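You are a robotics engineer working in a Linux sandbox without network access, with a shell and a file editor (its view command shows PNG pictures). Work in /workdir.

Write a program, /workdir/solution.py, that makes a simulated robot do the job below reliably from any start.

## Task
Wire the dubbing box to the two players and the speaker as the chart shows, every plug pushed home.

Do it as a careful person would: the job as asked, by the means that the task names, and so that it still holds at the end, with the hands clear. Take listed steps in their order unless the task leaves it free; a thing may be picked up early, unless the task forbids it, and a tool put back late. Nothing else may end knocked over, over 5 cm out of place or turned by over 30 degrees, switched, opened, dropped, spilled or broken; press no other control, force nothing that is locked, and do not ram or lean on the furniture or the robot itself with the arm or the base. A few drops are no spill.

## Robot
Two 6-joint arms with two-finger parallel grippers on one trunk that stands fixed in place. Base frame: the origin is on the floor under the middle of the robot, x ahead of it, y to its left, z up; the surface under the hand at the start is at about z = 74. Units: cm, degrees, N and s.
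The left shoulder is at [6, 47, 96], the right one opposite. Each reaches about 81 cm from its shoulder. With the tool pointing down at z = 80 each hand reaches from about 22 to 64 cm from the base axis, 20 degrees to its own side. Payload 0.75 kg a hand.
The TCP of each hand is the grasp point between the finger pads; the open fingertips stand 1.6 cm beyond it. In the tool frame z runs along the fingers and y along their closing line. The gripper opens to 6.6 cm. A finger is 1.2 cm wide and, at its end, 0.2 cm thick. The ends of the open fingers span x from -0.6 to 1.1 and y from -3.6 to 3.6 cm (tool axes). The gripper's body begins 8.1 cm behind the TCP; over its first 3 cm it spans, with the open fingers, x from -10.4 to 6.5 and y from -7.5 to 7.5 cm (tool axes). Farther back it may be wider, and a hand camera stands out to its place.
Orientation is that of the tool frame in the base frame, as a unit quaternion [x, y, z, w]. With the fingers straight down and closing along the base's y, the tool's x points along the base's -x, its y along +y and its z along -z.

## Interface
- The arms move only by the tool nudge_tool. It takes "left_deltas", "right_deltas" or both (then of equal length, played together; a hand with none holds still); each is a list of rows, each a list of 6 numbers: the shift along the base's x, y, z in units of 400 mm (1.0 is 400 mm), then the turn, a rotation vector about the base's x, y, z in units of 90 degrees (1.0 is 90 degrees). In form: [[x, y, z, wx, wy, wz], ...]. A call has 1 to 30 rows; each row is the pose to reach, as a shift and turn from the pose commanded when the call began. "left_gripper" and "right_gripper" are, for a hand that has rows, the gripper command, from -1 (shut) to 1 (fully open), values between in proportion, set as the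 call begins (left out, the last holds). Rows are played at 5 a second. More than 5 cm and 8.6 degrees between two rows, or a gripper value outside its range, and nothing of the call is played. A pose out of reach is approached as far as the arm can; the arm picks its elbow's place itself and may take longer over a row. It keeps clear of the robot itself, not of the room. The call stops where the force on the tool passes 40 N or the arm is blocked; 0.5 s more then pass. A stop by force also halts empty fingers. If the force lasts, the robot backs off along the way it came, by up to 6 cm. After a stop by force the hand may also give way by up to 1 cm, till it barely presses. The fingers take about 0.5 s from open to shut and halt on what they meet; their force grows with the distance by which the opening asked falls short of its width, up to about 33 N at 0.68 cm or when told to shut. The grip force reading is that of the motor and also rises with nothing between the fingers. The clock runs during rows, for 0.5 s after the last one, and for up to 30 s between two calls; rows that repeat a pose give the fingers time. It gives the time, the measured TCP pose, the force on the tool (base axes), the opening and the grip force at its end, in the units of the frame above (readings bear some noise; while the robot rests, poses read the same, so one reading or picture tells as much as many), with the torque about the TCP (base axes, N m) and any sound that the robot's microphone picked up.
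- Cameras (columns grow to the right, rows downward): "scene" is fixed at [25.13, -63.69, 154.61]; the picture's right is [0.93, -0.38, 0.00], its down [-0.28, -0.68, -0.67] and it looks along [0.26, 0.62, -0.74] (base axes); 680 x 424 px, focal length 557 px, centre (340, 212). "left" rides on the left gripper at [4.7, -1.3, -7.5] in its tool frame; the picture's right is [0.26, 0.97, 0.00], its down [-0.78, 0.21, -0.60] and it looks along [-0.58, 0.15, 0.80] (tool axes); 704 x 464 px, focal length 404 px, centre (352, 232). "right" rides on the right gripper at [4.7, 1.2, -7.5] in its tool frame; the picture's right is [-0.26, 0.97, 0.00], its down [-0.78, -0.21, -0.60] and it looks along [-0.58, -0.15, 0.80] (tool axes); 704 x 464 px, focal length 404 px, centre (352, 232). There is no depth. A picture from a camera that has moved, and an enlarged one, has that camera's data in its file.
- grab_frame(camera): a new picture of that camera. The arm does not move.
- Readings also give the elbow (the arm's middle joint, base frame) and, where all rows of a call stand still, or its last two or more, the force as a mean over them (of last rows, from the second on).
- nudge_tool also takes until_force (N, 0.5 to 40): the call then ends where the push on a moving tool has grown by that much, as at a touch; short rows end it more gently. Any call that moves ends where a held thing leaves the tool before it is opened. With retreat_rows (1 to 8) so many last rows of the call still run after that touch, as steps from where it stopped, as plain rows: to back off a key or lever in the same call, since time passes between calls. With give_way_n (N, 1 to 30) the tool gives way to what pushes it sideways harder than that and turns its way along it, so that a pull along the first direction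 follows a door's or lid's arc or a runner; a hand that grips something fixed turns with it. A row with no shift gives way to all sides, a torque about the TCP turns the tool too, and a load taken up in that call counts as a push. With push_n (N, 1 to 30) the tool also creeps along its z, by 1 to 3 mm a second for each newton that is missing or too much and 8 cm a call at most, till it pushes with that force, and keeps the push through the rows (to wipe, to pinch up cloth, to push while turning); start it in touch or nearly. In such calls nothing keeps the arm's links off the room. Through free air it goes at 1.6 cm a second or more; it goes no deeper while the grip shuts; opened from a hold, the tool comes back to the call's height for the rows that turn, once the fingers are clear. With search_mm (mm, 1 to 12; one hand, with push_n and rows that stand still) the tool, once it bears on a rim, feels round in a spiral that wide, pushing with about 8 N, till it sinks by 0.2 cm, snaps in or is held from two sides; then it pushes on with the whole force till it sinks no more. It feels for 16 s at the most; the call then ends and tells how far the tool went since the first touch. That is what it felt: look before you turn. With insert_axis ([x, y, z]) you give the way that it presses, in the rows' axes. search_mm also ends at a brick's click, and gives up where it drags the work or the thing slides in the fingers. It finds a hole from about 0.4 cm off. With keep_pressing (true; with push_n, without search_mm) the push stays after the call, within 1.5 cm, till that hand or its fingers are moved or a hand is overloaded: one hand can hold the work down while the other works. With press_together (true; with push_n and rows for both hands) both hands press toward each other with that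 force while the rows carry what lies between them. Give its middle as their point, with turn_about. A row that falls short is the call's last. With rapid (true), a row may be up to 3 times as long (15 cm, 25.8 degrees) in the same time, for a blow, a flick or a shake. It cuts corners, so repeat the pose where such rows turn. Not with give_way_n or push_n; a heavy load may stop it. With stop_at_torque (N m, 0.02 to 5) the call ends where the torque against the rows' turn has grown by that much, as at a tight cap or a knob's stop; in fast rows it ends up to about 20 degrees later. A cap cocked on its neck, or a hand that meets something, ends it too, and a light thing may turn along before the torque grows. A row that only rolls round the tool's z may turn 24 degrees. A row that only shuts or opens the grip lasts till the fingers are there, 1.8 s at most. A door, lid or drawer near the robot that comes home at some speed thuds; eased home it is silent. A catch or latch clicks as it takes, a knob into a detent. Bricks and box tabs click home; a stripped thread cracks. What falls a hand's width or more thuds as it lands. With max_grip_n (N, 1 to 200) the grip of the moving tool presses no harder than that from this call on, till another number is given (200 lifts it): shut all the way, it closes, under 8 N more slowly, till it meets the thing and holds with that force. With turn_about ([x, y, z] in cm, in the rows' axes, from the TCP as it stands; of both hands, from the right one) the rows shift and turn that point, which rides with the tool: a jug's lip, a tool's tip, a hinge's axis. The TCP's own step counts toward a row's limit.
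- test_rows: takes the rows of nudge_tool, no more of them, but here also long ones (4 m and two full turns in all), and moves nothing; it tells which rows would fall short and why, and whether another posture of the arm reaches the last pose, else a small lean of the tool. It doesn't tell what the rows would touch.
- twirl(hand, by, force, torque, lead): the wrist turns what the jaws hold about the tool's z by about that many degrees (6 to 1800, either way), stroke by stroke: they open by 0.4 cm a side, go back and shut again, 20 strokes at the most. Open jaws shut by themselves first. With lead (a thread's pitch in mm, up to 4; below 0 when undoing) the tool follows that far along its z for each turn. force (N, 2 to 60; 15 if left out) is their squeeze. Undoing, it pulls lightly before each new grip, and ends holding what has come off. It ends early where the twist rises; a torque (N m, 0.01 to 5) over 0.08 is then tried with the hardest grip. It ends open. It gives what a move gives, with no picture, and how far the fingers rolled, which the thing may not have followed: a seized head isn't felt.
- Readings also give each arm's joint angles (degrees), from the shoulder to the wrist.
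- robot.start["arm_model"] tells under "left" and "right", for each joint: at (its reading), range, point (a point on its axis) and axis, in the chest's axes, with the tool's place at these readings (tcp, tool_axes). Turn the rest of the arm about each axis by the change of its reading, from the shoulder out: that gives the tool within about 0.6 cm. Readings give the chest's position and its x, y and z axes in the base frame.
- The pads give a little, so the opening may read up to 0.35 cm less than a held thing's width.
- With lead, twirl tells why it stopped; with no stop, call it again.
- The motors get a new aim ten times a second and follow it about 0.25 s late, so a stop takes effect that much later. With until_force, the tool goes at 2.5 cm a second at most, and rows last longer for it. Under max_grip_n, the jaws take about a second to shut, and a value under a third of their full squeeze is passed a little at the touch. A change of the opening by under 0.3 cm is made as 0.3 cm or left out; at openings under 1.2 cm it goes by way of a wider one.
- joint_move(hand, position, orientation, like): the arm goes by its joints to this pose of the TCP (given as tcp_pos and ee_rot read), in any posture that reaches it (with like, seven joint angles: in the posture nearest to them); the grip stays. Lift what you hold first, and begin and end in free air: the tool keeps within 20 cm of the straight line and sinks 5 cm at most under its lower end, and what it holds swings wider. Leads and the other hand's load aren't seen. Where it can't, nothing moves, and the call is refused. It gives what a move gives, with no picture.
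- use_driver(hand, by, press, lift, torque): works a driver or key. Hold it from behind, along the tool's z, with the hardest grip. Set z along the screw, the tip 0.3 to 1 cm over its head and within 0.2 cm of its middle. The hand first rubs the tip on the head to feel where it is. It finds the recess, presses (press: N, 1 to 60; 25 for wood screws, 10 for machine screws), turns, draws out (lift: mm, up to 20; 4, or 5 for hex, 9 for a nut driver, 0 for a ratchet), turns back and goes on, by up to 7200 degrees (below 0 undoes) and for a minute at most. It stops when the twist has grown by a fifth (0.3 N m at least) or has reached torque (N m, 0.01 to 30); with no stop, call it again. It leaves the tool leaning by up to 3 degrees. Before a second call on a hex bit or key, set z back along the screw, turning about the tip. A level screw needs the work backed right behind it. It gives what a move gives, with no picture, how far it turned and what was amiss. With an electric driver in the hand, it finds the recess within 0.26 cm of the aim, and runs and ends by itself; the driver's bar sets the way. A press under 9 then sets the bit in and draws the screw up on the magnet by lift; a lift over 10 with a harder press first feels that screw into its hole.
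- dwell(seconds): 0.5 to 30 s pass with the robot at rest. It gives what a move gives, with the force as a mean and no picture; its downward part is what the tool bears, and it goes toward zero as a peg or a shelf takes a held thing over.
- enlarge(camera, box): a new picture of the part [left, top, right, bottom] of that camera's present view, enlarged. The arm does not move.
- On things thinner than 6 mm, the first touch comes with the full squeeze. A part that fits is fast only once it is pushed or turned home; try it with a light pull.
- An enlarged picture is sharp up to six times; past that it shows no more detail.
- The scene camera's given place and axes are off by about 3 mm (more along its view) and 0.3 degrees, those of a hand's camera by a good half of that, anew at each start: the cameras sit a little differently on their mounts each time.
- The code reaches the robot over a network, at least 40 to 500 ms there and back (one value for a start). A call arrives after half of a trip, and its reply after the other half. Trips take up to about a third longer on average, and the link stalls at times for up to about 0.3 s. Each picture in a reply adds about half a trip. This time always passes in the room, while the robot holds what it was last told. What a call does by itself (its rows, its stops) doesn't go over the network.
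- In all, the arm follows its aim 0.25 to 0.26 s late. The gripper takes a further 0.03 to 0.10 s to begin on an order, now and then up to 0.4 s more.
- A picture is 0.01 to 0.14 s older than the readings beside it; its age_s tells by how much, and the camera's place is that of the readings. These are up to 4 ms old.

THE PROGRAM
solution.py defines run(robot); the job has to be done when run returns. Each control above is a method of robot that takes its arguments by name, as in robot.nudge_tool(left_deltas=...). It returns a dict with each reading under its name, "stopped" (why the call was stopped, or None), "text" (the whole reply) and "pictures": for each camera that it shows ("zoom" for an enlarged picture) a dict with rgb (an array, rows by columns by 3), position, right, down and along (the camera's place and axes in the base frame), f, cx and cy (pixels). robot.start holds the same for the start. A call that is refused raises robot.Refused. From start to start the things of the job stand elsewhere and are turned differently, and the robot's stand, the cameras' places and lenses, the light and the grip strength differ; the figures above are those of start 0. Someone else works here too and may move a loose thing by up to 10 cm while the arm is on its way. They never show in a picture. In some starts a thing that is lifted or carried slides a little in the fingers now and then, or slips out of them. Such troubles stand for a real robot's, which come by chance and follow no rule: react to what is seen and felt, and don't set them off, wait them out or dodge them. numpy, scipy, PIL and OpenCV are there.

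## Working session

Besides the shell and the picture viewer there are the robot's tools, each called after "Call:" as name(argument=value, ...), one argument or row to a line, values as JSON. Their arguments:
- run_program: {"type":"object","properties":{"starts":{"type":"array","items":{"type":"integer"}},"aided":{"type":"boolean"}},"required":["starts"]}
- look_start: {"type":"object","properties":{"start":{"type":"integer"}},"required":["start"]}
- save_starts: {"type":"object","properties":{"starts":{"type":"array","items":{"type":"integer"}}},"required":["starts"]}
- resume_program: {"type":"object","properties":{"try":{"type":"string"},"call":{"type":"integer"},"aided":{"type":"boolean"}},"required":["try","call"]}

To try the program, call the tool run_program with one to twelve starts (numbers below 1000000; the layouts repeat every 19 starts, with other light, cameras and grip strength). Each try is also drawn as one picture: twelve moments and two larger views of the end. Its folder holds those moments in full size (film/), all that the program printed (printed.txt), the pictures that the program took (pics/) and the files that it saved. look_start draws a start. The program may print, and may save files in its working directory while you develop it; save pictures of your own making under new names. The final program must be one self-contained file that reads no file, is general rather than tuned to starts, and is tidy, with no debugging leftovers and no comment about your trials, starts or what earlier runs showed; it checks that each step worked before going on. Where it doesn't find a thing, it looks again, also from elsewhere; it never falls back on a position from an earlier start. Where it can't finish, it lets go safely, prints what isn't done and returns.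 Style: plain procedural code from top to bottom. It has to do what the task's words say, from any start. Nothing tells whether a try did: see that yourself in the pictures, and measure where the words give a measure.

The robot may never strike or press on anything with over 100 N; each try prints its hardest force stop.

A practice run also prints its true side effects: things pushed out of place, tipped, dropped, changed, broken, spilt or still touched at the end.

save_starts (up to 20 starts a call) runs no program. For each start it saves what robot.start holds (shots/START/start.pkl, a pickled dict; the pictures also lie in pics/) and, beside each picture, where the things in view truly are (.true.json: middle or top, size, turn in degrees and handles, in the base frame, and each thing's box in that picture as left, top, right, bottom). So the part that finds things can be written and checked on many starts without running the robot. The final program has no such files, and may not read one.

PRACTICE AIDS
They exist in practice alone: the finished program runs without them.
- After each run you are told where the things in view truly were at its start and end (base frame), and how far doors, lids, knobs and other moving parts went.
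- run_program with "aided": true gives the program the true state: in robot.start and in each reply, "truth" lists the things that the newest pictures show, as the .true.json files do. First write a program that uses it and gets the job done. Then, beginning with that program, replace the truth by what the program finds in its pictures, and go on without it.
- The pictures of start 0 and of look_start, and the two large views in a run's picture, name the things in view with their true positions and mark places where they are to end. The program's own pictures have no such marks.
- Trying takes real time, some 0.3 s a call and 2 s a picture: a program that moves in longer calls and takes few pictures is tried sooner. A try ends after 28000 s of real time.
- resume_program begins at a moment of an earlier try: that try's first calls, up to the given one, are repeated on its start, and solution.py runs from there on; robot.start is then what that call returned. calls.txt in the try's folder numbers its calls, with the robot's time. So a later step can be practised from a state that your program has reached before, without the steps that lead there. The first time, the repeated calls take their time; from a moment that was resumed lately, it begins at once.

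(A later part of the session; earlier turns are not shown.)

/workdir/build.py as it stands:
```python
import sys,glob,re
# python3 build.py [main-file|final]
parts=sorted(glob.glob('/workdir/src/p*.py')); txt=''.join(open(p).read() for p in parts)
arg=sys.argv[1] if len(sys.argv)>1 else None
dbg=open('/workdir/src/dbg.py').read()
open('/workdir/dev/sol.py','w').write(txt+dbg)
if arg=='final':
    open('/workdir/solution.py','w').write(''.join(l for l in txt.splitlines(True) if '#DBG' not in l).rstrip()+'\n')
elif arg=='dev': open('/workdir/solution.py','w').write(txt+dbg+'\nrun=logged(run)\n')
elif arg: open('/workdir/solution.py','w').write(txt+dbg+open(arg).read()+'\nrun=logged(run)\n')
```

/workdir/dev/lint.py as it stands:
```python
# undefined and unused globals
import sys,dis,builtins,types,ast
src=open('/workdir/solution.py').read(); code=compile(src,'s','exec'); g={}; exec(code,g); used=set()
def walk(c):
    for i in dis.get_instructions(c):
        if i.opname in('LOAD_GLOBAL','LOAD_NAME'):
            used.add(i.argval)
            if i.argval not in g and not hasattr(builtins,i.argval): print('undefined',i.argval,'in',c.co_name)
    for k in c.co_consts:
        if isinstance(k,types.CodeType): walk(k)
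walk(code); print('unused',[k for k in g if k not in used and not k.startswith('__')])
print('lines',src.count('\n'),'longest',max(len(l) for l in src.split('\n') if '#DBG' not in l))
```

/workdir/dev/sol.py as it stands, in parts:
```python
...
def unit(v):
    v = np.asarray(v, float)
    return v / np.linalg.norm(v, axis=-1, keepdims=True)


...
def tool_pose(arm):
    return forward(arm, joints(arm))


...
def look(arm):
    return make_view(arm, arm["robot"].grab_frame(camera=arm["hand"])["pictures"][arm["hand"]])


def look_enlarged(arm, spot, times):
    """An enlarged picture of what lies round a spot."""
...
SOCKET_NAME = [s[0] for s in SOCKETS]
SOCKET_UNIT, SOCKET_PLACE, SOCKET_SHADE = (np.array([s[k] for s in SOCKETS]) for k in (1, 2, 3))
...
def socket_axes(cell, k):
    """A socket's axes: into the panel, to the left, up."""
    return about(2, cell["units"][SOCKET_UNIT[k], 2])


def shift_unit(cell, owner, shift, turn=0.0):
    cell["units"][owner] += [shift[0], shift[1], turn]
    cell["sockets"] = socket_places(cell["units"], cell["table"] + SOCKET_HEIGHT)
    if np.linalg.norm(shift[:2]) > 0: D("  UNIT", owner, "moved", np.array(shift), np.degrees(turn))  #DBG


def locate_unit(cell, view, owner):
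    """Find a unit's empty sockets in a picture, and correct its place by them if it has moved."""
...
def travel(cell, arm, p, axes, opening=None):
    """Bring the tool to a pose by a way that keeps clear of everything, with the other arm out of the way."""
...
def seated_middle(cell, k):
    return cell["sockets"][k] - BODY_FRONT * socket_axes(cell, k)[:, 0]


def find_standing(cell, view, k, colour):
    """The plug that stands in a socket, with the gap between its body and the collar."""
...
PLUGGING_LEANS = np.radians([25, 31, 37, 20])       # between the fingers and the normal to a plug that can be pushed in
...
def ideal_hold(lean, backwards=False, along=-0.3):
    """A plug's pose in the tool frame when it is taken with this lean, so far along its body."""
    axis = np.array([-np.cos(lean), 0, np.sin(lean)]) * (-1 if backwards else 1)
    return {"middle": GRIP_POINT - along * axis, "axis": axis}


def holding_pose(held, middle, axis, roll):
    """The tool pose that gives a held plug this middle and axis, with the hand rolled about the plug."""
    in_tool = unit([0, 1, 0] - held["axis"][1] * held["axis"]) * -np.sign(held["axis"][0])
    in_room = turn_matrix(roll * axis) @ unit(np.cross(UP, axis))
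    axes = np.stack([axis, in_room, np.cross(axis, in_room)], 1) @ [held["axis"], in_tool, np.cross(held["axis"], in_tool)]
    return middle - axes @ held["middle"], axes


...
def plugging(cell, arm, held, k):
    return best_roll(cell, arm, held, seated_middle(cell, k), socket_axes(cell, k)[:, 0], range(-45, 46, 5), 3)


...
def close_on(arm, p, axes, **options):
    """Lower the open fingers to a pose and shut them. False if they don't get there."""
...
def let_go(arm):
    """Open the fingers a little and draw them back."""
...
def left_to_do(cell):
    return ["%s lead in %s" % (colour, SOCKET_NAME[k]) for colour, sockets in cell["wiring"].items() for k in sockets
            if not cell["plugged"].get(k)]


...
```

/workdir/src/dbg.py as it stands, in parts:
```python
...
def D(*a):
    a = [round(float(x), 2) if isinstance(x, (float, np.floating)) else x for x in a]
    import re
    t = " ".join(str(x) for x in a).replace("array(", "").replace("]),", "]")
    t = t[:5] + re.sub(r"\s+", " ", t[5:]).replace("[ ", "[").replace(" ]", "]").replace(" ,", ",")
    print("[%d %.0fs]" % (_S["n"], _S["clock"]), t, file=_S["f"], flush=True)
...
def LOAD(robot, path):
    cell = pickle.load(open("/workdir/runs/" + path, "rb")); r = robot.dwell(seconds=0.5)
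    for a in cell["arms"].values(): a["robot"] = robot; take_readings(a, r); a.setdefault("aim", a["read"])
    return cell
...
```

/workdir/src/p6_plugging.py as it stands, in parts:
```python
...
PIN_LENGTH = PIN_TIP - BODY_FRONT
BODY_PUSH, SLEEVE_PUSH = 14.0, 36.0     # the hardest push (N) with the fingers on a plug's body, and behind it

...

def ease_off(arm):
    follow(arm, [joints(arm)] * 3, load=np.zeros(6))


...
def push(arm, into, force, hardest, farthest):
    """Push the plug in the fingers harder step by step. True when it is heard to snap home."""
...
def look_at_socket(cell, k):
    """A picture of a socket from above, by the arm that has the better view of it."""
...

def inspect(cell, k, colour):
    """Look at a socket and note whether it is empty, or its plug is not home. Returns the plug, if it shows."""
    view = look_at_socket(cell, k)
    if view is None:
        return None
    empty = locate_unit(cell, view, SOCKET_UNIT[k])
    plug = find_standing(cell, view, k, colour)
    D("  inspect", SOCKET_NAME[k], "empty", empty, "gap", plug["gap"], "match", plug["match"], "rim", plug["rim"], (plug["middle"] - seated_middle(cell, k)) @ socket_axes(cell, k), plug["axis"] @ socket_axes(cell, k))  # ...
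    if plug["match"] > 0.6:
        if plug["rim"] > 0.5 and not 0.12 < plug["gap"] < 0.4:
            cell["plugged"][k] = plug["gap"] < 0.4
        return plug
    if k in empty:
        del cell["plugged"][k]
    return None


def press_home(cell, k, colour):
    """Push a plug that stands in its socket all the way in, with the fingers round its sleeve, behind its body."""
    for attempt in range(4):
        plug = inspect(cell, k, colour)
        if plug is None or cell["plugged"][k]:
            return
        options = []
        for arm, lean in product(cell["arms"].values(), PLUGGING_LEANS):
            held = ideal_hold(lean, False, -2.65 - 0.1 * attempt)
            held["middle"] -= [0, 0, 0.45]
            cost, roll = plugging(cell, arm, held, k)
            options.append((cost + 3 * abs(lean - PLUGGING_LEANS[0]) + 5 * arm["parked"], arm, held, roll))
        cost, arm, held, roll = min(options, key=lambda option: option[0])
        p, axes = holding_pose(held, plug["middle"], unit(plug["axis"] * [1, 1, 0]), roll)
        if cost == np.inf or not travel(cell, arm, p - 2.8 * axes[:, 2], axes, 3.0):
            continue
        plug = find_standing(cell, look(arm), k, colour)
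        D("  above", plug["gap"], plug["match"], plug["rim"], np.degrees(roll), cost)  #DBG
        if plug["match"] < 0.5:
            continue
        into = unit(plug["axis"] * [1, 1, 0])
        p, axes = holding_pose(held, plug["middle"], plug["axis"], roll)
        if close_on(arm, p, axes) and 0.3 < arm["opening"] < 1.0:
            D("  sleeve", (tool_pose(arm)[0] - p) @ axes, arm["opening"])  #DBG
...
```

Call:
run_program(
  starts=[13,8,0,6],
  aided=true,
)

```text
start 13: the program ran to its end; ended at 1571 s after 1057 calls; force stops 3, the hardest at 50 N; side effects: none; picture: runs/016_start13/film.png
truly, at the start (base frame, cm): green lead middle [22.2, -5.2, 74.3]; green plug middle [19.1, 16.0, 74.6], turned 5.0 degrees; green plug middle [23.1, 16.2, 74.6], turned 4.0 degrees; white lead middle [22.7, -47.8, 74.3]; white plug middle [22.9, -33.9, 74.6], turned -7.0 degrees; white plug middle [26.8, -34.4, 74.6], turned -8.0 degrees; red lead middle [43.9, -44.9, 74.3]; red plug middle [37.4, -37.5, 74.8], turned 36.0 degrees; red plug middle [41.0, -36.1, 74.9], turned 34.0 degrees; yellow lead middle [38.7, -29.5, 74.4]; yellow plug middle [31.3, -23.0, 74.6], turned 36.0 degrees; yellow plug middle [34.5, -20.7, 74.6], turned 36.0 degrees; blue lead middle [41.1, 11.9, 74.3]; blue plug middle [39.4, 26.0, 74.6], turned 0.0 degrees; blue plug middle [43.4, 26.0, 74.6], turned 0.0 degrees; orange lead middle [40.8, 11.9, 74.5]
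truly, at the end (base frame, cm): green lead middle [35.4, -3.2, 75.1]; green plug middle [49.5, -17.6, 78.2], turned -88.0 degrees; white lead middle [41.3, -14.4, 76.1]; white plug middle [48.2, 1.6, 78.2], turned -81.0 degrees; white plug middle [49.2, -13.6, 78.2], turned -89.0 degrees; red lead middle [42.1, -4.8, 76.2]; red plug middle [49.6, -9.6, 78.2], turned -89.0 degrees; red plug middle [48.9, -2.8, 78.1], turned -80.0 degrees; yellow lead middle [42.3, -34.5, 76.4]; yellow plug middle [49.9, -38.1, 78.2], turned -89.0 degrees; yellow plug middle [49.9, -29.6, 78.2], turned -89.0 degrees; blue lead middle [41.0, -30.6, 76.5]; blue plug middle [49.7, -25.6, 78.2], turned -88.0 degrees; blue plug middle [49.8, -42.6, 78.2], turned -90.0 degrees; orange lead middle [36.7, -27.1, 75.2]; orange plug middle [49.5, -47.0, 78.2], turned 89.0 degrees
Not done: red lead in tape RIGHT, white lead in tape LEFT, white lead in port 2, blue lead in video LEFT, blue lead in port 5, orange lead in video RIGHT, orange lead in port 4, green lead in speaker INPUT, green lead in port 3

start 8: the program ran to its end; ended at 1273 s after 1048 calls; force stops 0; side effects: none; picture: runs/016_start8/film.png
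truly, at the start (base frame, cm): green lead middle [22.9, 1.3, 74.3]; green plug middle [20.4, 22.6, 74.6], turned 3.0 degrees; green plug middle [24.4, 22.8, 74.6], turned 3.0 degrees; white lead middle [27.9, -37.4, 74.3]; white plug middle [22.8, -24.4, 74.6], turned 13.0 degrees; white plug middle [26.7, -23.5, 74.6], turned 12.0 degrees; red lead middle [34.9, -32.9, 74.7]; red plug middle [33.6, -23.2, 74.7], turned -6.0 degrees; red plug middle [37.6, -23.9, 74.6], turned -10.0 degrees; yellow lead middle [26.8, -42.4, 74.4]; yellow plug middle [22.6, -33.1, 74.9], turned 28.0 degrees; yellow plug middle [27.0, -33.1, 74.6], turned 9.0 degrees; blue lead middle [45.5, 9.1, 74.3]; blue plug middle [41.4, 22.7, 74.6], turned 9.0 degrees; blue plug middle [45.4, 23.4, 74.6], turned 9.0 degrees; orange lead middle [31.4, 7.8, 74.3]
truly, at the end (base frame, cm): green lead middle [34.7, -6.3, 75.3]; green plug middle [49.8, -21.5, 78.2], turned -88.0 degrees; green plug middle [49.4, 14.4, 78.2], turned -87.0 degrees; white lead middle [37.2, -11.2, 75.3]; white plug middle [49.7, -1.0, 78.2], turned -89.0 degrees; white plug middle [49.7, -17.5, 78.2], turned -88.0 degrees; red lead middle [41.0, -11.1, 76.3]; red plug middle [49.7, -5.5, 78.2], turned -89.0 degrees; red plug middle [49.5, -13.5, 78.2], turned -90.0 degrees; yellow lead middle [43.1, -40.9, 76.5]; yellow plug middle [49.5, -43.0, 78.2], turned -91.0 degrees; yellow plug middle [49.5, -33.5, 78.2], turned -89.0 degrees; blue lead middle [42.1, -36.5, 76.2]; blue plug middle [49.6, -29.5, 78.2], turned -89.0 degrees; blue plug middle [49.7, -47.5, 78.2], turned -90.0 degrees; orange lead middle [38.8, -32.5, 75.9]
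Not done: red lead in tape RIGHT, red lead in port 1, white lead in tape LEFT, yellow lead in video VIDEO, yellow lead in port 6, blue lead in video LEFT, blue lead in port 5, orange lead in video RIGHT, orange lead in port 4, green lead in speaker INPUT, green lead in port 3

start 0: the program ran to its end; ended at 1819 s after 1003 calls; force stops 5, the hardest at 52 N; side effects: none; picture: runs/016_start0/film.png
truly, at the start (base frame, cm): green lead middle [28.1, 3.8, 74.3]; green plug middle [26.6, 25.2, 74.6], turned 0.0 degrees; green plug middle [30.6, 25.1, 74.6], turned 0.0 degrees; white lead middle [43.5, -18.2, 74.4]; white plug middle [34.3, -7.6, 74.6], turned 33.0 degrees; white plug middle [37.7, -5.5, 74.6], turned 32.0 degrees; red lead middle [46.3, -28.5, 75.1]; red plug middle [43.2, -19.4, 74.6], turned 2.0 degrees; red plug middle [47.3, -19.1, 75.0], turned 42.0 degrees; yellow lead middle [47.3, -14.9, 74.6]; yellow plug middle [47.8, -5.1, 74.6], turned -15.0 degrees; yellow plug middle [51.8, -6.2, 74.6], turned -15.0 degrees; blue lead middle [49.2, 12.5, 74.5]; blue plug middle [46.5, 26.3, 74.6], turned 7.0 degrees; blue plug middle [50.5, 26.7, 74.6], turned 7.0 degrees; orange lead middle [47.0, 22.4, 74.3]
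truly, at the end (base frame, cm): green lead middle [40.5, 6.0, 75.1]; green plug middle [53.4, -8.4, 78.2], turned -81.0 degrees; green plug middle [54.8, 29.5, 78.2], turned -87.0 degrees; white lead middle [46.6, -5.2, 76.4]; white plug middle [53.7, 11.2, 78.2], turned 95.0 degrees; white plug middle [52.7, -4.4, 78.1], turned 90.0 degrees; red lead middle [47.3, 3.4, 76.8]; red plug middle [52.4, -0.5, 78.1], turned 67.0 degrees; red plug middle [54.2, 6.7, 78.2], turned -85.0 degrees; yellow lead middle [47.9, -21.8, 76.5]; yellow plug middle [54.7, -20.3, 78.2], turned -84.0 degrees; yellow plug middle [53.8, -28.8, 78.2], turned -88.0 degrees; blue lead middle [47.9, -24.8, 76.3]; blue plug middle [53.9, -33.3, 78.2], turned -87.0 degrees; blue plug middle [54.4, -16.4, 78.2], turned -85.0 degrees; orange lead middle [46.6, -22.5, 76.2]
Not done: red lead in tape RIGHT, red lead in port 1, white lead in tape LEFT, white lead in port 2, yellow lead in video VIDEO, blue lead in video LEFT, green lead in speaker INPUT, green lead in port 3

start 6: the program ran to its end; ended at 1179 s after 962 calls; force stops 2, the hardest at 40 N; side effects: none; picture: runs/016_start6/film.png
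truly, at the start (base frame, cm): green lead middle [28.9, -4.0, 74.0]; green plug middle [30.9, 17.3, 74.6], turned -10.0 degrees; green plug middle [34.8, 16.6, 74.6], turned -10.0 degrees; white lead middle [30.4, -49.6, 74.3]; white plug middle [29.3, -35.8, 74.6], turned -2.0 degrees; white plug middle [33.3, -36.0, 74.6], turned -2.0 degrees; red lead middle [51.8, -31.0, 74.5]; red plug middle [47.1, -22.6, 74.8], turned 23.0 degrees; red plug middle [51.0, -21.6, 74.6], turned 14.0 degrees; yellow lead middle [41.0, -43.4, 74.4]; yellow plug middle [39.7, -33.6, 74.8], turned 3.0 degrees; yellow plug middle [44.0, -34.1, 74.6], turned -8.0 degrees; blue lead middle [49.1, 11.6, 74.4]; blue plug middle [48.2, 25.8, 74.6], turned -5.0 degrees; blue plug middle [52.2, 25.5, 74.6], turned -5.0 degrees; orange lead middle [46.6, 5.4, 74.3]
truly, at the end (base frame, cm): green lead middle [40.5, -5.4, 75.2]; green plug middle [59.6, -21.6, 78.2], turned -88.0 degrees; green plug middle [55.7, 14.5, 78.2], turned -72.0 degrees; white lead middle [48.3, -13.7, 75.4]; white plug middle [59.5, -1.0, 78.2], turned -76.0 degrees; white plug middle [59.6, -17.5, 78.2], turned -89.0 degrees; red lead middle [51.3, -11.8, 76.4]; red plug middle [59.4, -5.6, 78.1], turned -87.0 degrees; red plug middle [60.0, -13.5, 78.2], turned -90.0 degrees; yellow lead middle [52.8, -40.6, 76.5]; yellow plug middle [59.0, -43.2, 78.2], turned -94.0 degrees; yellow plug middle [59.5, -33.5, 78.2], turned -89.0 degrees; blue lead middle [52.0, -32.8, 76.6]; blue plug middle [59.0, -47.7, 78.2], turned -94.0 degrees; blue plug middle [60.0, -29.5, 78.2], turned -90.0 degrees; orange lead middle [49.0, -30.8, 75.8]
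Not done: red lead in tape RIGHT, white lead in tape LEFT, white lead in port 2, yellow lead in video VIDEO, yellow lead in port 6, orange lead in video RIGHT, orange lead in port 4, green lead in speaker INPUT, green lead in port 3
```

```bash
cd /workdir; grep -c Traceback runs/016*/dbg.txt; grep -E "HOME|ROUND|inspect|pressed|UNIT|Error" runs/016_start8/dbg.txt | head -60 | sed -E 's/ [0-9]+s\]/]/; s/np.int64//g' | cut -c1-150
```

```text
runs/016_start0/dbg.txt:0
runs/016_start13/dbg.txt:0
runs/016_start6/dbg.txt:0
runs/016_start8/dbg.txt:0
[84]   HOME right red 3 0 False [1.02 0.14 -0.]
[88]   inspect port 1 empty [(6), (7)] gap 0.55 match 1.0 rim 0.98 [-0.3 0.08 -0.14] [1. 0.03 0.04]
[90]   inspect port 1 empty [(6), (7)] gap 0.55 match 1.0 rim 0.98 [-0.27 0.08 -0.16] [1. 0.02 0.03]
[92]   inspect port 1 empty [(6), (7)] gap 0.55 match 1.0 rim 0.99 [-0.29 0.06 -0.11] [1. 0.02 0.03]
[94]   inspect port 1 empty [(6), (7)] gap 0.55 match 1.0 rim 0.99 [-0.3 0.06 -0.12] [1. 0.02 0.03]
[131]   HOME right red 2 0 False [1.17 0.02 0.03]
[135]   inspect tape RIGHT empty [] gap 0.2 match 1.0 rim 0.99 [-0. 0.01 -0.18] [1. 0.05 0.07]
[137]   inspect tape RIGHT empty [] gap 0.18 match 1.0 rim 0.99 [0. 0.01 -0.21] [1. 0.05 0.08]
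[139]   inspect tape RIGHT empty [] gap 0.2 match 1.0 rim 0.99 [0.03 -0. -0.22] [1. 0.05 0.07]
[141]   inspect tape RIGHT empty [] gap 0.18 match 1.0 rim 0.99 [0.04 -0.01 -0.21] [1. 0.05 0.08]
[177]   HOME right white 4 0 False [0.96 0.05 0.06]
[181]   inspect port 2 empty [(7)] gap 0.38 match 1.0 rim 0.98 [-0.39 0.13 0.21] [1. 0.01 -0.04]
[183]   inspect port 2 empty [(7), (8)] gap 0.4 match 1.0 rim 0.98 [-0.38 0.15 0.21] [1. 0.01 -0.04]
[185]   inspect port 2 empty [(7), (8)] gap -0.3 match 0.9 rim 0.98 [-0.62 0.27 0.99] [0.98 0.05 0.19]
[215]   HOME right white 1 0 False [1.07 0.09 0.09]
[219]   inspect tape LEFT empty [] gap 0.15 match 1.0 rim 0.98 [-0.07 0.12 -0.01] [1. 0.04 0.02]
[221]   inspect tape LEFT empty [] gap 0.18 match 1.0 rim 0.98 [-0.1 0.13 -0.] [1. 0.03 0.01]
[223]   inspect tape LEFT empty [] gap 0.18 match 0.98 rim 0.98 [-0.15 0.13 0.04] [1. 0.03 0.01]
[225]   inspect tape LEFT empty [] gap 0.15 match 0.98 rim 0.98 [-0.1 0.1 -0.01] [1. 0.03 0.02]
[256]   HOME right yellow 8 0 False [0.99 -0.05 -0.06]
[260]   inspect port 6 empty [(5)] gap 0.58 match 1.0 rim 0.98 [-0.41 0.02 0.04] [1. 0.03 0.01]
[262]   inspect port 6 empty [(5)] gap 0.58 match 1.0 rim 0.98 [-0.43 0.05 0.05] [1. 0.03 0.01]
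[264]   inspect port 6 empty [(5)] gap 0.58 match 1.0 rim 0.98 [-0.42 0.03 0.05] [1. 0.03 0.01]
[266]   inspect port 6 empty [(5)] gap 0.58 match 1.0 rim 0.98 [-0.43 0.03 0.07] [1. 0.03 0.]
[302]   HOME right yellow 9 0 False [1.01 -0.01 -0.05]
[306]   inspect video VIDEO empty [] gap 0.53 match 1.0 rim 0.9 [-0.43 0.08 0.] [1. 0.03 0.03]
[308]   inspect video VIDEO empty [] gap 0.53 match 1.0 rim 0.9 [-0.4 0.09 0.03] [1. 0.03 0.02]
[310]   inspect video VIDEO empty [] gap 0.5 match 1.0 rim 0.9 [-0.43 0.06 -0.01] [1. 0.03 0.03]
[312]   inspect video VIDEO empty [] gap 0.5 match 1.0 rim 0.9 [-0.43 0.05 0.03] [1. 0.03 0.03]
[385]   HOME right blue 7 0 False [1.03 0.01 -0.02]
[389]   inspect port 5 empty [] gap 0.48 match 1.0 rim 0.98 [-0.21 0.01 -0.08] [1. 0.02 0.02]
[391]   inspect port 5 empty [] gap 0.48 match 1.0 rim 0.98 [-0.22 0.02 -0.07] [1. 0.02 0.01]
[393]   inspect port 5 empty [] gap 0.48 match 1.0 rim 0.98 [-0.23 0.03 -0.06] [1. 0.02 0.01]
[395]   inspect port 5 empty [] gap 0.5 match 1.0 rim 0.99 [-0.23 0. -0.04] [1. 0.02 0.01]
[430]   HOME right blue 10 0 False [1.21 0.01 -0.07]
[434]   inspect video LEFT empty [] gap 0.3 match 1.0 rim 0.9 [-0.12 0.08 -0.05] [1. 0.03 0.03]
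[436]   inspect video LEFT empty [] gap 0.3 match 1.0 rim 0.91 [-0.11 0.08 -0.05] [1. 0.03 0.03]
[438]   inspect video LEFT empty [] gap 0.3 match 1.0 rim 0.91 [-0.13 0.09 -0.06] [1. 0.03 0.03]
[440]   inspect video LEFT empty [] gap 0.3 match 1.0 rim 0.91 [-0.13 0.09 -0.05] [1. 0.03 0.03]
[510]   HOME right orange 6 0 False [0.9 0.06 -0.]
[514]   inspect port 4 empty [] gap 0.5 match 1.0 rim 0.98 [-0.3 0.01 -0.03] [1. 0.03 0.02]
[516]   inspect port 4 empty [] gap 0.53 match 1.0 rim 0.98 [-0.32 -0.01 -0.02] [1. 0.03 0.02]
[518]   inspect port 4 empty [] gap 0.5 match 1.0 rim 0.98 [-0.31 0. -0.05] [1. 0.03 0.02]
[520]   inspect port 4 empty [] gap 0.5 match 1.0 rim 0.98 [-0.34 0.01 -0.] [1. 0.03 0.02]
[570]   HOME right orange 11 1 False [0.82 -0.04 0.1]
[574]   inspect video RIGHT empty [] gap 0.45 match 1.0 rim 0.9 [-0.32 0.23 0.02] [1. -0.03 0.04]
[576]   inspect video RIGHT empty [] gap 0.48 match 1.0 rim 0.92 [-0.33 0.24 0.04] [1. -0.03 0.03]
[578]   inspect video RIGHT empty [] gap 0.48 match 1.0 rim 0.91 [-0.33 0.22 0.02] [1. -0.03 0.04]
[580]   inspect video RIGHT empty [] gap 0.48 match 1.0 rim 0.91 [-0.32 0.24 0.02] [1. -0.03 0.04]
[611]   HOME left green 0 0 False [1.09 -0.12 -0.05]
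[615]   inspect speaker INPUT empty [] gap 0.55 match 1.0 rim 0.99 [-0.27 -0.01 -0.23] [1. -0.05 0.06]
[617]   inspect speaker INPUT empty [] gap 0.55 match 1.0 rim 0.99 [-0.28 -0.01 -0.21] [1. -0.05 0.06]
[619]   inspect speaker INPUT empty [] gap 0.55 match 1.0 rim 0.99 [-0.28 -0.01 -0.22] [1. -0.05 0.07]
[621]   inspect speaker INPUT empty [] gap 0.55 match 1.0 rim 0.99 [-0.27 -0.02 -0.22] [1. -0.05 0.06]
[667]   HOME right green 5 0 False [1.34 0.08 -0.01]
[671]   inspect port 3 empty [] gap 0.28 match 1.0 rim 0.99 [-0.01 -0.01 -0.13] [1. 0.02 0.02]
[673]   inspect port 3 empty [] gap 0.3 match 1.0 rim 0.99 [-0.04 0.03 -0.08] [1. 0.02 0.01]
[675]   inspect port 3 empty [] gap 0.3 match 1.0 rim 0.99 [-0.03 -0.02 -0.08] [1. 0.02 0.01]
[677]   inspect port 3 empty [] gap 0.28 match 1.0 rim 0.99 [-0.03 0.02 -0.09] [1. 0.02 0.02]
[677] ROUND ['red lead in tape RIGHT', 'red lead in port 1', 'white lead in tape LEFT', 'yellow lead in video VIDEO', 'yellow lead in port 6', 'blue l
```

View /workdir/runs/016_start8/film.png

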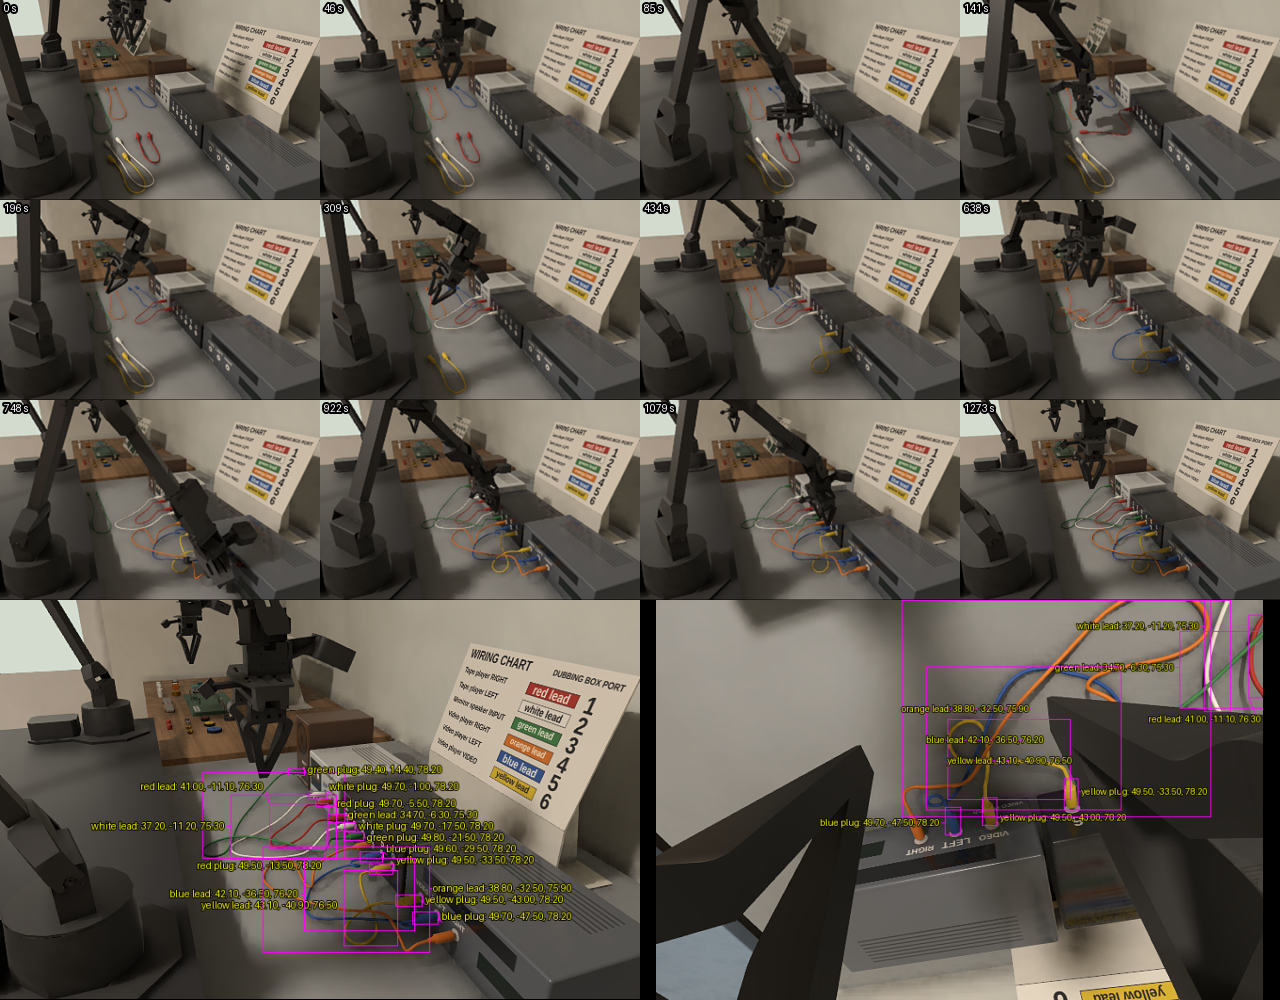

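```bash
cd /workdir; cat > dev/push.py <<'E'
import sys,re,glob
for f in sorted(glob.glob('/workdir/runs/%s*/dbg.txt'%sys.argv[1])):
    print(f.split('/')[-2]); row=[]
    for l in open(f):
        t=l.split(']',1)[1].strip() if ']' in l else ''
        m=re.match(r'(enter|push) (\S+) \[(.*?)\] \[(.*?)\]',t)
        if m:
            o=[float(x) for x in m[3].split()]; F=[float(x) for x in m[4].split()]
            row.append('e%.2f'%o[0] if m[1]=='enter' else '%d:%.2f/%d,%d'%(float(m[2]),o[0],-F[0],F[1]))
        elif 'snap' in t: row.append('S')
        elif 'force on' in t: row.append('F')
        elif t.startswith('sleeve'): row=[t]
        elif t.startswith('HOME') or t.startswith('pressed'): print(' ',l.split()[0][1:],' '.join(row),'=>',t.replace('HOME ','').replace('right','R').replace('left','L')); row=[]
E
python3 dev/push.py 016 | cut -c1-230
```

```text
016_start0
  87 e-0.13 e-0.12 e0.17 e0.57 5:0.04/16,-15 8:0.07/14,-10 11:0.09/20,-14 14:0.25/25,-16 => R red 3 0 False [0.76 0.06 0.02]
  144 e0.16 e0.40 e0.64 5:0.18/14,9 8:0.27/19,11 11:0.39/23,12 14:0.46/21,7 => L red 2 0 False [1.1 -0.1 0.01]
  231 e-0.07 e-0.05 e0.01 e0.34 e-0.37 e-0.35 e-0.17 e-0.15 e0.07 e0.40 e0.59 5:0.19/15,-12 8:0.31/19,-14 11:0.34/25,-18 14:0.34/22,-10 => R white 4 3 False [0.96 0.04 -0.05]
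  292 e-0.11 e-0.10 e0.11 e0.35 e0.59 5:0.16/12,5 8:0.31/20,10 11:0.34/21,10 14:0.36/24,10 => L white 1 1 False [1. 0. -0.03]
  365 F e-0.03 e0.32 e0.68 5:0.09/15,-6 8:0.23/16,-7 S 11:0.52/19,-7 11:0.58/19,-5 => R yellow 8 3 True [1.24 0.13 0.05]
  410 e-0.06 e-0.02 e0.01 e0.41 e0.70 5:0.17/14,-4 8:0.28/15,-3 11:0.37/18,-3 14:0.44/22,-4 => R yellow 9 1 False [1.16 -0.02 -0.09]
  482 F e0.12 e0.41 e0.69 5:0.12/16,-7 8:0.28/17,-5 S 11:0.65/22,-10 11:0.68/28,-12 => R blue 7 0 True [1.38 0.05 0.01]
  535 e-0.02 e-0.00 e0.01 e0.39 5:0.13/13,-3 8:0.31/14,-2 11:0.42/20,-3 14:0.49/24,-2 => R blue 10 0 False [0.91 0.06 -0.06]
  609 e-0.12 e-0.10 e0.10 e0.38 e0.57 5:0.17/13,-7 8:0.31/15,-7 11:0.43/22,-11 14:0.65/20,-10 S 14:0.82/25,-11 14:0.83/25,-12 => R orange 6 1 True [1.39 0.06 -0.01]
  654 e0.14 e0.39 e0.73 5:0.11/17,-3 8:0.20/21,-3 11:0.35/20,-3 S 14:0.53/20,-2 14:0.66/22,-1 => R orange 11 0 True [1.4 0.1 -0.03]
  686 e0.13 e0.16 e0.60 5:0.19/8,1 8:0.31/15,4 11:0.48/17,3 14:0.66/19,5 S => L green 0 0 False [1.34 -0.05 -0.04]
  753 e-0.10 e-0.09 e0.18 e0.32 e0.59 5:0.19/16,-9 8:0.32/17,-10 11:0.42/20,-10 14:0.59/21,-8 => R green 5 1 False [1.21 0.11 -0.01]
016_start13
  79 e0.20 e0.40 e0.66 5:0.21/11,-7 8:0.40/16,-11 S 11:0.67/18,-10 11:0.72/22,-14 => R red 3 0 True [1.38 0.13 -0.01]
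  112 e0.08 e0.11 e0.11 e0.42 5:0.27/14,-12 5:0.32/15,-13 8:0.36/14,-11 11:0.41/21,-17 14:0.50/25,-18 => R red 2 0 False [0.95 0.05 0.01]
  158 e-0.11 e-0.10 e-0.03 e0.60 5:0.07/15,-9 8:0.10/14,-6 11:0.12/22,-12 14:0.20/22,-10 => R white 4 0 False [0.48 0.31 1.28]
  211 e-0.18 e-0.18 e0.09 e0.12 e0.13 e0.64 5:0.09/12,-12 8:0.20/16,-15 11:0.25/15,-9 14:0.25/21,-18 => R white 1 1 False [1.02 0.04 -0.04]
  383 F e0.21 e0.43 e0.64 5:0.11/12,-5 8:0.22/17,-5 11:0.34/18,-3 S 14:0.71/20,-6 14:0.77/24,-5 => R yellow 8 5 True [1.38 0.11 -0.04]
  421 e0.12 e0.42 e0.71 5:0.22/11,-2 8:0.46/11,-1 8:0.59/17,-3 S 11:0.72/20,-1 11:0.77/23,-2 => R yellow 9 0 True [1.49 0.06 -0.09]
  494 e0.05 e0.32 e0.53 e0.64 5:0.14/12,-5 8:0.22/15,-6 11:0.39/16,-4 14:0.53/20,-7 => R blue 7 0 False [1.24 0.15 -0.08]
  538 e0.04 e0.22 e0.66 5:0.16/10,-1 8:0.28/14,-1 11:0.46/21,-2 14:0.61/23,0 S => R blue 10 0 False [1.33 0.09 -0.11]
  625 e-0.02 e-0.02 e0.08 e0.12 e0.42 e0.62 5:0.07/11,-5 8:0.21/16,-7 11:0.28/20,-8 14:0.33/21,-7 => R orange 6 1 False [0.95 0.09 0.01]
  670 e0.19 e0.26 e0.26 e0.72 5:0.16/13,0 8:0.27/18,1 11:0.34/21,0 14:0.39/27,0 => R orange 11 0 False [0.99 0.01 0.03]
  717 e0.11 e0.29 e0.48 e0.68 5:0.14/10,5 8:0.20/14,6 11:0.42/19,7 11:0.45/20,7 14:0.51/24,7 => L green 0 0 False [1.24 -0.06 -0.07]
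  776 e0.05 e0.06 e0.08 e0.38 5:0.18/9,-4 8:0.34/12,-6 11:0.50/18,-7 14:0.57/22,-10 => R green 5 0 False [1.05 0.11 -0.02]
016_start6
  70 e0.12 e0.41 e0.73 5:0.11/22,-10 8:0.24/17,-6 S 11:0.66/27,-12 11:0.75/32,-14 => R red 3 0 True [1.48 0.13 0.02]
  102 e-0.03 e-0.01 e0.03 e0.42 5:0.02/16,-8 8:0.22/21,-10 11:0.33/24,-12 14:0.47/33,-16 => R red 2 0 False [0.86 0.02 0.08]
  147 e-0.16 e-0.14 e0.31 e0.67 5:0.02/24,-10 8:0.07/24,-10 11:0.18/30,-12 14:0.22/32,-12 => R white 4 0 False [0.89 0.02 0.1]
  199 e-0.09 e-0.10 e0.14 e0.42 e0.72 5:0.16/24,-17 8:0.27/26,-18 F 11:0.27/-10,8 F 14:0.25/-8,7 => R white 1 1 False [0.99 0. 0.02]
  254 e0.02 e0.06 e0.06 e0.50 5:0.13/16,-3 8:0.30/18,-3 11:0.39/19,-2 14:0.59/27,-4 => R yellow 8 0 False [1.03 -0.03 0.03]
  299 e-0.02 e0.32 e0.39 e0.66 5:0.07/12,-1 8:0.15/16,0 11:0.25/18,0 14:0.39/29,-2 => R yellow 9 0 False [1.17 0.03 -0.07]
  384 e0.09 e0.42 e0.79 5:0.23/20,-4 5:0.26/22,-5 8:0.40/22,-5 S 11:0.55/25,-6 11:0.67/28,-6 => R blue 7 0 True [1.41 0.04 -0.03]
  415 e0.12 e0.48 e0.69 5:0.17/15,0 8:0.37/17,0 S 11:0.70/18,-1 11:0.78/28,0 => R blue 10 0 True [1.47 0.06 -0.06]
  470 e-0.02 e-0.02 e0.43 e0.77 5:0.02/14,-3 8:0.06/14,-3 11:0.16/20,-4 14:0.19/19,-1 => R orange 6 0 False [0.96 0.04 0.01]
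  541 e-0.02 e0.02 e0.04 e0.10 e0.13 e0.16 e-0.05 e-0.03 e-0.02 e0.47 5:0.10/17,2 8:0.16/21,1 11:0.24/21,0 14:0.27/32,0 => R orange 11 2 False [0.69 -0.01 0.11]
  587 e0.10 e0.13 e0.49 e0.77 5:0.09/8,4 8:0.12/17,13 11:0.19/20,14 14:0.39/20,12 => L green 0 0 False [1.36 -0.15 -0.04]
  638 e-0.13 e0.22 e0.49 e0.70 5:0.04/17,-6 8:0.14/16,-4 11:0.17/16,-2 14:0.20/24,-7 => R green 5 0 False [0.98 0.05 0.]
016_start8
  84 e0.04 e0.15 e0.15 e0.72 5:0.07/13,-7 8:0.14/14,-5 11:0.25/15,-5 14:0.30/18,-3 => R red 3 0 False [1.02 0.14 -0.]
  131 e0.09 e0.32 e0.47 e0.51 5:0.23/10,-6 5:0.32/11,-4 8:0.33/19,-13 11:0.37/21,-12 14:0.51/21,-12 => R red 2 0 False [1.17 0.02 0.03]
  177 e0.07 e0.39 e0.52 e0.62 5:0.10/16,-8 8:0.16/21,-9 11:0.24/19,-8 14:0.30/23,-9 => R white 4 0 False [0.96 0.05 0.06]
  215 e-0.09 e-0.07 e-0.01 e0.55 5:0.18/8,-5 8:0.28/8,-1 11:0.35/16,-9 14:0.41/20,-11 => R white 1 0 False [1.07 0.09 0.09]
  256 e0.09 e0.11 e0.12 e0.59 5:0.15/10,-2 8:0.30/14,-1 11:0.34/22,-5 14:0.47/20,-2 => R yellow 8 0 False [0.99 -0.05 -0.06]
  302 e0.19 e0.21 e0.48 e0.69 5:0.15/15,-1 8:0.19/18,0 11:0.26/21,-1 14:0.33/25,0 => R yellow 9 0 False [1.01 -0.01 -0.05]
  385 e0.14 e0.36 e0.51 e0.78 5:0.05/16,-4 8:0.13/18,-4 11:0.21/24,-7 14:0.28/27,-6 => R blue 7 0 False [1.03 0.01 -0.02]
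  430 e0.09 e0.33 e0.49 e0.75 5:0.11/9,0 8:0.21/15,0 11:0.28/18,1 14:0.41/19,1 => R blue 10 0 False [1.21 0.01 -0.07]
  510 e0.11 e0.15 e0.46 e0.75 5:0.03/12,-2 8:0.06/17,-5 11:0.14/19,-4 14:0.17/22,-4 => R orange 6 0 False [0.9 0.06 -0.]
  570 e0.05 e0.09 e0.10 e0.17 e-0.12 e-0.12 e0.26 e0.56 5:0.02/16,1 8:0.03/22,2 11:0.05/20,-1 14:0.28/18,0 14:0.41/23,0 => R orange 11 1 False [0.82 -0.04 0.1]
  611 e0.15 e0.35 e0.54 e0.67 5:0.16/11,7 8:0.22/17,9 11:0.27/19,10 14:0.38/19,9 => L green 0 0 False [1.09 -0.12 -0.05]
  667 e0.08 e0.37 e0.62 5:0.04/10,-4 8:0.21/10,-3 11:0.35/15,-4 14:0.53/22,-6 => R green 5 0 False [1.34 0.08 -0.01]
```

```bash
cd /workdir; python3 - <<'E'
s=open('src/p6_plugging.py').read()
s=s.replace('''    ease_off(arm)
    return snapped
''','''    ease_off(arm)
    return snapped or "snap" in arm["told"]
''')
s=s.replace('BODY_PUSH, SLEEVE_PUSH = 14.0, 36.0','BODY_PUSH, SLEEVE_PUSH = 17.0, 36.0')
s=s[:s.index('def inspect(cell, k, colour):')]+'''def inspect(cell, k, colour):
    """Look at a socket and note if it is empty, or if its plug is plainly not home. Returns the plug, if it shows."""
    view = look_at_socket(cell, k)
    if view is None:
        return None
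    empty = locate_unit(cell, view, SOCKET_UNIT[k])
    plug = find_standing(cell, view, k, colour)
    D("  inspect", SOCKET_NAME[k], cell["plugged"][k], "empty", np.array(empty), "gap", plug["gap"], "match", plug["match"], "rim", plug["rim"], (plug["middle"] - seated_middle(cell, k)) @ socket_axes(cell, k), plug["axis"] @ socket_axes(cell, k))  #DBG
    if plug["match"] > 0.6:
        if plug["rim"] > 0.5 and plug["gap"] > 0.35:
            cell["plugged"][k] = False
        return plug
    if k in empty:
        del cell["plugged"][k]
    return None


def push_by_sleeve(cell, k, plug):
    """Push a standing plug in, with the fingers round its sleeve and against its body. True if they got to push."""
    around = dict(cell, plugged=[other for other in cell["plugged"] if other != k])
    options = []
    for arm, lean in product(cell["arms"].values(), PLUGGING_LEANS):
        held = ideal_hold(lean, False, -2.7)
        held["middle"] -= [0, 0, 0.45]
        cost, roll = plugging(around, arm, held, k)
        options.append((cost + 3 * abs(lean - PLUGGING_LEANS[0]) + arm["parked"], arm, held, roll))
    cost, arm, held, roll = min(options, key=lambda option: option[0])
    p, axes = holding_pose(held, plug["middle"], unit(plug["axis"] * [1, 1, 0]), roll)
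    if cost == np.inf or not travel(around, arm, p - 2.8 * axes[:, 2], axes, 3.0):
        return False
    plug = find_standing(cell, look(arm), k, plug["colour"])
    D("  above", plug["gap"], plug["match"], plug["rim"], np.degrees(roll), cost)  #DBG
    if plug["match"] < 0.5:
        return False
    into = unit(plug["axis"] * [1, 1, 0])
    p, axes = holding_pose(held, plug["middle"], plug["axis"], roll)
    taken = close_on(arm, p, axes) and 0.3 < arm["opening"] < 1.0
    D("  sleeve", arm["hand"][0], (tool_pose(arm)[0] - p) @ axes, arm["opening"], plug["gap"])  #DBG
    if taken:
        look_enlarged(arm, plug["middle"], 1.7)  #DBG
        before = tool_pose(arm)[0]
        cell["plugged"][k] = push(arm, into, 12.0, SLEEVE_PUSH, plug["gap"] + 2.0)
        shift_unit(cell, SOCKET_UNIT[k], max((tool_pose(arm)[0] - before) @ into - plug["gap"] - 0.7, 0) * into)
        look_enlarged(arm, plug["middle"], 1.7)  #DBG
    D("  pressed", cell["plugged"][k], arm["opening"])  #DBG
    let_go(arm)
    return taken


def press_home(cell, k, colour):
    """See to it that the plug in a socket is home: heard to snap, or pushed hard and seen to lie against its collar."""
    pushed = False
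    for _ in range(4):
        plug = inspect(cell, k, colour)
        if plug and pushed and plug["gap"] < 0.15 and min(plug["match"], plug["rim"]) > 0.8:
            cell["plugged"][k] = True
        if plug is None or cell["plugged"][k]:
            return
        pushed = push_by_sleeve(cell, k, plug)
        if cell["plugged"][k]:
            return
'''
open('src/p6_plugging.py','w').write(s)
E
ls runs/016_start8/*.pkl | tr '\n' ' '; cat > dev/e4.py <<'E'

def run(robot):
    cell=LOAD(robot,'016_start8/cell_677.pkl')
    colour_of = {k: colour for colour, sockets in cell["wiring"].items() for k in sockets}
    cell["plugged"][4]=False
    for _ in range(2):
        for k in sorted(cell["plugged"])[::-1]: press_home(cell,k,colour_of[k])
    print(left_to_do(cell))
E
python3 build.py dev/e4.py; python3 dev/lint.py; sed -n 676,679p runs/016_start8/calls.txt | cut -c1-100
```

```text
runs/016_start8/cell_141.pkl runs/016_start8/cell_185.pkl runs/016_start8/cell_225.pkl runs/016_start8/cell_266.pkl runs/016_start8/cell_312.pkl runs/016_start8/cell_330.pkl runs/016_start8/cell_349.pkl runs/016_start8/cell_395.pkl runs/016_start8/cell_440.pkl runs/016_start8/cell_456.pkl runs/016_start8/cell_474.pkl runs/016_start8/cell_49.pkl runs/016_start8/cell_520.pkl runs/016_start8/cell_580.pkl runs/016_start8/cell_621.pkl runs/016_start8/cell_637.pkl runs/016_start8/cell_677.pkl runs/016_start8/cell_769.pkl runs/016_start8/cell_863.pkl runs/016_start8/cell_94.pkl runs/016_start8/cell_955.pkl runs/016_start8/log.pkl unused ['KEEP', 'START']
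lines 1699 longest 228
676 928.8 s nudge_tool
677 928.9 s grab_frame
678 932.0 s nudge_tool
679 935.0 s nudge_tool
```

Call:
resume_program(
  try="016_start8",
  call=677,
  aided=true,
)

```text
start 8: the program ran to its end; ended at 1188 s after 222 calls; force stops 0; side effects: none; picture: runs/017_start8/film.png
truly, at the start (base frame, cm): green lead middle [22.9, 1.3, 74.3]; green plug middle [20.4, 22.6, 74.6], turned 3.0 degrees; green plug middle [24.4, 22.8, 74.6], turned 3.0 degrees; white lead middle [27.9, -37.4, 74.3]; white plug middle [22.8, -24.4, 74.6], turned 13.0 degrees; white plug middle [26.7, -23.5, 74.6], turned 12.0 degrees; red lead middle [34.9, -32.9, 74.7]; red plug middle [33.6, -23.2, 74.7], turned -6.0 degrees; red plug middle [37.6, -23.9, 74.6], turned -10.0 degrees; yellow lead middle [26.8, -42.4, 74.4]; yellow plug middle [22.6, -33.1, 74.9], turned 28.0 degrees; yellow plug middle [27.0, -33.1, 74.6], turned 9.0 degrees; blue lead middle [45.5, 9.1, 74.3]; blue plug middle [41.4, 22.7, 74.6], turned 9.0 degrees; blue plug middle [45.4, 23.4, 74.6], turned 9.0 degrees; orange lead middle [31.4, 7.8, 74.3]
truly, at the end (base frame, cm): green lead middle [35.0, -6.2, 75.2]; green plug middle [50.0, -21.4, 78.2], turned -90.0 degrees; green plug middle [49.9, 13.9, 78.2], turned -85.0 degrees; white lead middle [37.5, -11.0, 75.4]; white plug middle [50.0, -0.8, 78.2], turned -91.0 degrees; white plug middle [50.0, -17.4, 78.2], turned -87.0 degrees; red lead middle [41.4, -10.8, 76.3]; red plug middle [49.9, -5.3, 78.2], turned -89.0 degrees; red plug middle [50.0, -13.4, 78.2], turned -90.0 degrees; yellow lead middle [43.6, -40.8, 76.6]; yellow plug middle [50.0, -43.0, 78.2], turned -90.0 degrees;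 yellow plug middle [50.0, -33.4, 78.2], turned -90.0 degrees; blue lead middle [42.1, -36.4, 75.9]; blue plug middle [50.0, -29.4, 78.2], turned -89.0 degrees; blue plug middle [50.0, -47.5, 78.2], turned -90.0 degrees; orange lead middle [39.1, -32.6, 76.0]
[]
```

```bash
cd /workdir; python3 dev/push.py 017 | cut -c1-200; grep inspect runs/017_start8/dbg.txt | tail -12 | cut -c1-130; grep -n sleeve runs/017_start8/dbg.txt | cut -c1-20 | tr '\n' ' '
```

```text
017_start8
  16 sleeve r [-0.08 -0.08 -0.18] 0.61 0.5 12:0.10/15,-2 15:0.24/19,-1 18:0.33/24,0 S 21:0.52/25,0 21:0.56/31,1 => pressed True 0.65
  30 sleeve r [0.18 -0.16 -0.01] 0.54 0.38 S 12:0.16/15,0 12:0.25/17,-1 => pressed True 0.54
  46 sleeve r [0.04 0.06 -0.09] 0.58 0.6 12:0.04/20,-1 15:0.20/20,-1 S 18:0.46/23,0 18:0.50/26,1 => pressed True 0.61
  61 sleeve r [0.16 -0.03 0.01] 0.5 0.65 12:0.16/13,1 S 15:0.43/20,-1 15:0.53/20,0 => pressed True 0.54
  77 sleeve r [0.16 0.08 -0.04] 0.58 0.58 12:0.05/17,-2 15:0.26/22,-3 S 18:0.48/28,-4 18:0.51/29,-4 => pressed True 0.58
  94 sleeve r [-0.11 -0.01 -0.12] 0.61 0.58 12:0.03/18,-3 15:0.10/20,-3 18:0.31/19,-4 S 21:0.41/24,-2 21:0.43/25,-3 => pressed True 0.65
  109 sleeve r [0.45 -0.12 0.39] 0.32 0.25 S 12:0.21/18,-4 12:0.22/21,-5 => pressed True 0.29
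  124 sleeve r [0.15 -0.1 0.14] 0.43 0.38 12:0.07/17,-7 S 15:0.24/20,-7 15:0.25/22,-9 => pressed True 0.47
  143 sleeve r [0.03 -0.06 0.13] 0.58 0.63 12:0.04/13,-1 15:0.06/22,-8 18:0.08/23,-5 21:0.09/28,-8 24:0.18/30,-9 S 27:0.57/28,-5 27:0.57/35,-10 => pressed True 0.61
  160 sleeve r [0.27 -0.15 0.14] 0.47 0.23 12:-0.00/11,-1 15:-0.00/19,-6 18:0.05/21,-7 S 21:0.27/21,-4 21:0.41/27,-12 => pressed True 0.4
  174 sleeve r [-0.15 -0.08 -0.11] 0.58 0.18 S 12:0.21/16,-7 12:0.20/17,-9 => pressed True 0.58
  194 sleeve l [0.2 0. 0.02] 0.58 0.63 12:0.09/15,6 15:0.16/18,4 18:0.20/22,7 21:0.26/25,8 24:0.36/23,3 S 27:0.50/28,5 27:0.57/29,7 => pressed True 0.58
[199 1163s]   inspect video RIGHT True empty [] gap 0.1 match 1.0 rim 0.92 [0.18 0.11 -0.01] [1. 0. 0.04]
[201 1165s]   inspect video LEFT True empty [] gap 0.1 match 1.0 rim 0.9 [0.23 0.08 -0.13] [1. 0. 0.04]
[203 1167s]   inspect video VIDEO True empty [] gap 0.1 match 1.0 rim 0.9 [0.12 0.11 -0.04] [1. -0. 0.02]
[205 1169s]   inspect port 6 True empty [] gap 0.1 match 1.0 rim 0.98 [0.08 0.18 -0.02] [1. 0. 0.01]
[207 1170s]   inspect port 5 True empty [] gap 0.13 match 1.0 rim 0.98 [0.2 0.15 -0.14] [1. 0. 0.02]
[209 1172s]   inspect port 4 True empty [] gap 0.15 match 1.0 rim 0.98 [0.09 0.17 -0.04] [1. 0. 0.01]
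[211 1174s]   inspect port 3 True empty [] gap 0.13 match 1.0 rim 0.99 [0.18 0.15 -0.12] [1. -0. 0.01]
[213 1176s]   inspect port 2 True empty [] gap -0.3 match 0.94 rim 0.98 [-0.19 0.28 0.57] [0.99 0.02 0.16]
[215 1177s]   inspect port 1 True empty [] gap 0.13 match 1.0 rim 0.99 [0.17 0.17 -0.13] [1. -0. 0.02]
[217 1179s]   inspect tape RIGHT True empty [] gap -0.02 match 1.0 rim 0.99 [0.3 0.32 -0.27] [1. 0.01 0.1]
[219 1181s]   inspect tape LEFT True empty [] gap -0.05 match 0.98 rim 0.98 [0.17 0.41 -0.01] [1. -0.01 0.]
[222 1188s]   inspect speaker INPUT True empty [] gap 0.05 match 1.0 rim 0.98 [0.23 -0.61 -0.29] [1. -0.01 0.07]
4:[8 940s]   sleeve  15:[25 961s]   sleev 23:[39 978s]   sleev 33:[55 997s]   sleev 42:[70 1014s]   slee 52:[86 1032s]   slee 63:[104 1052s]   sle 71:[118 1067s]   sle 80:[133 1083s]   sle 93:[152 1105s]   sle 104:[169 1123s]   sl 112:[184 1144s]   sl 
```

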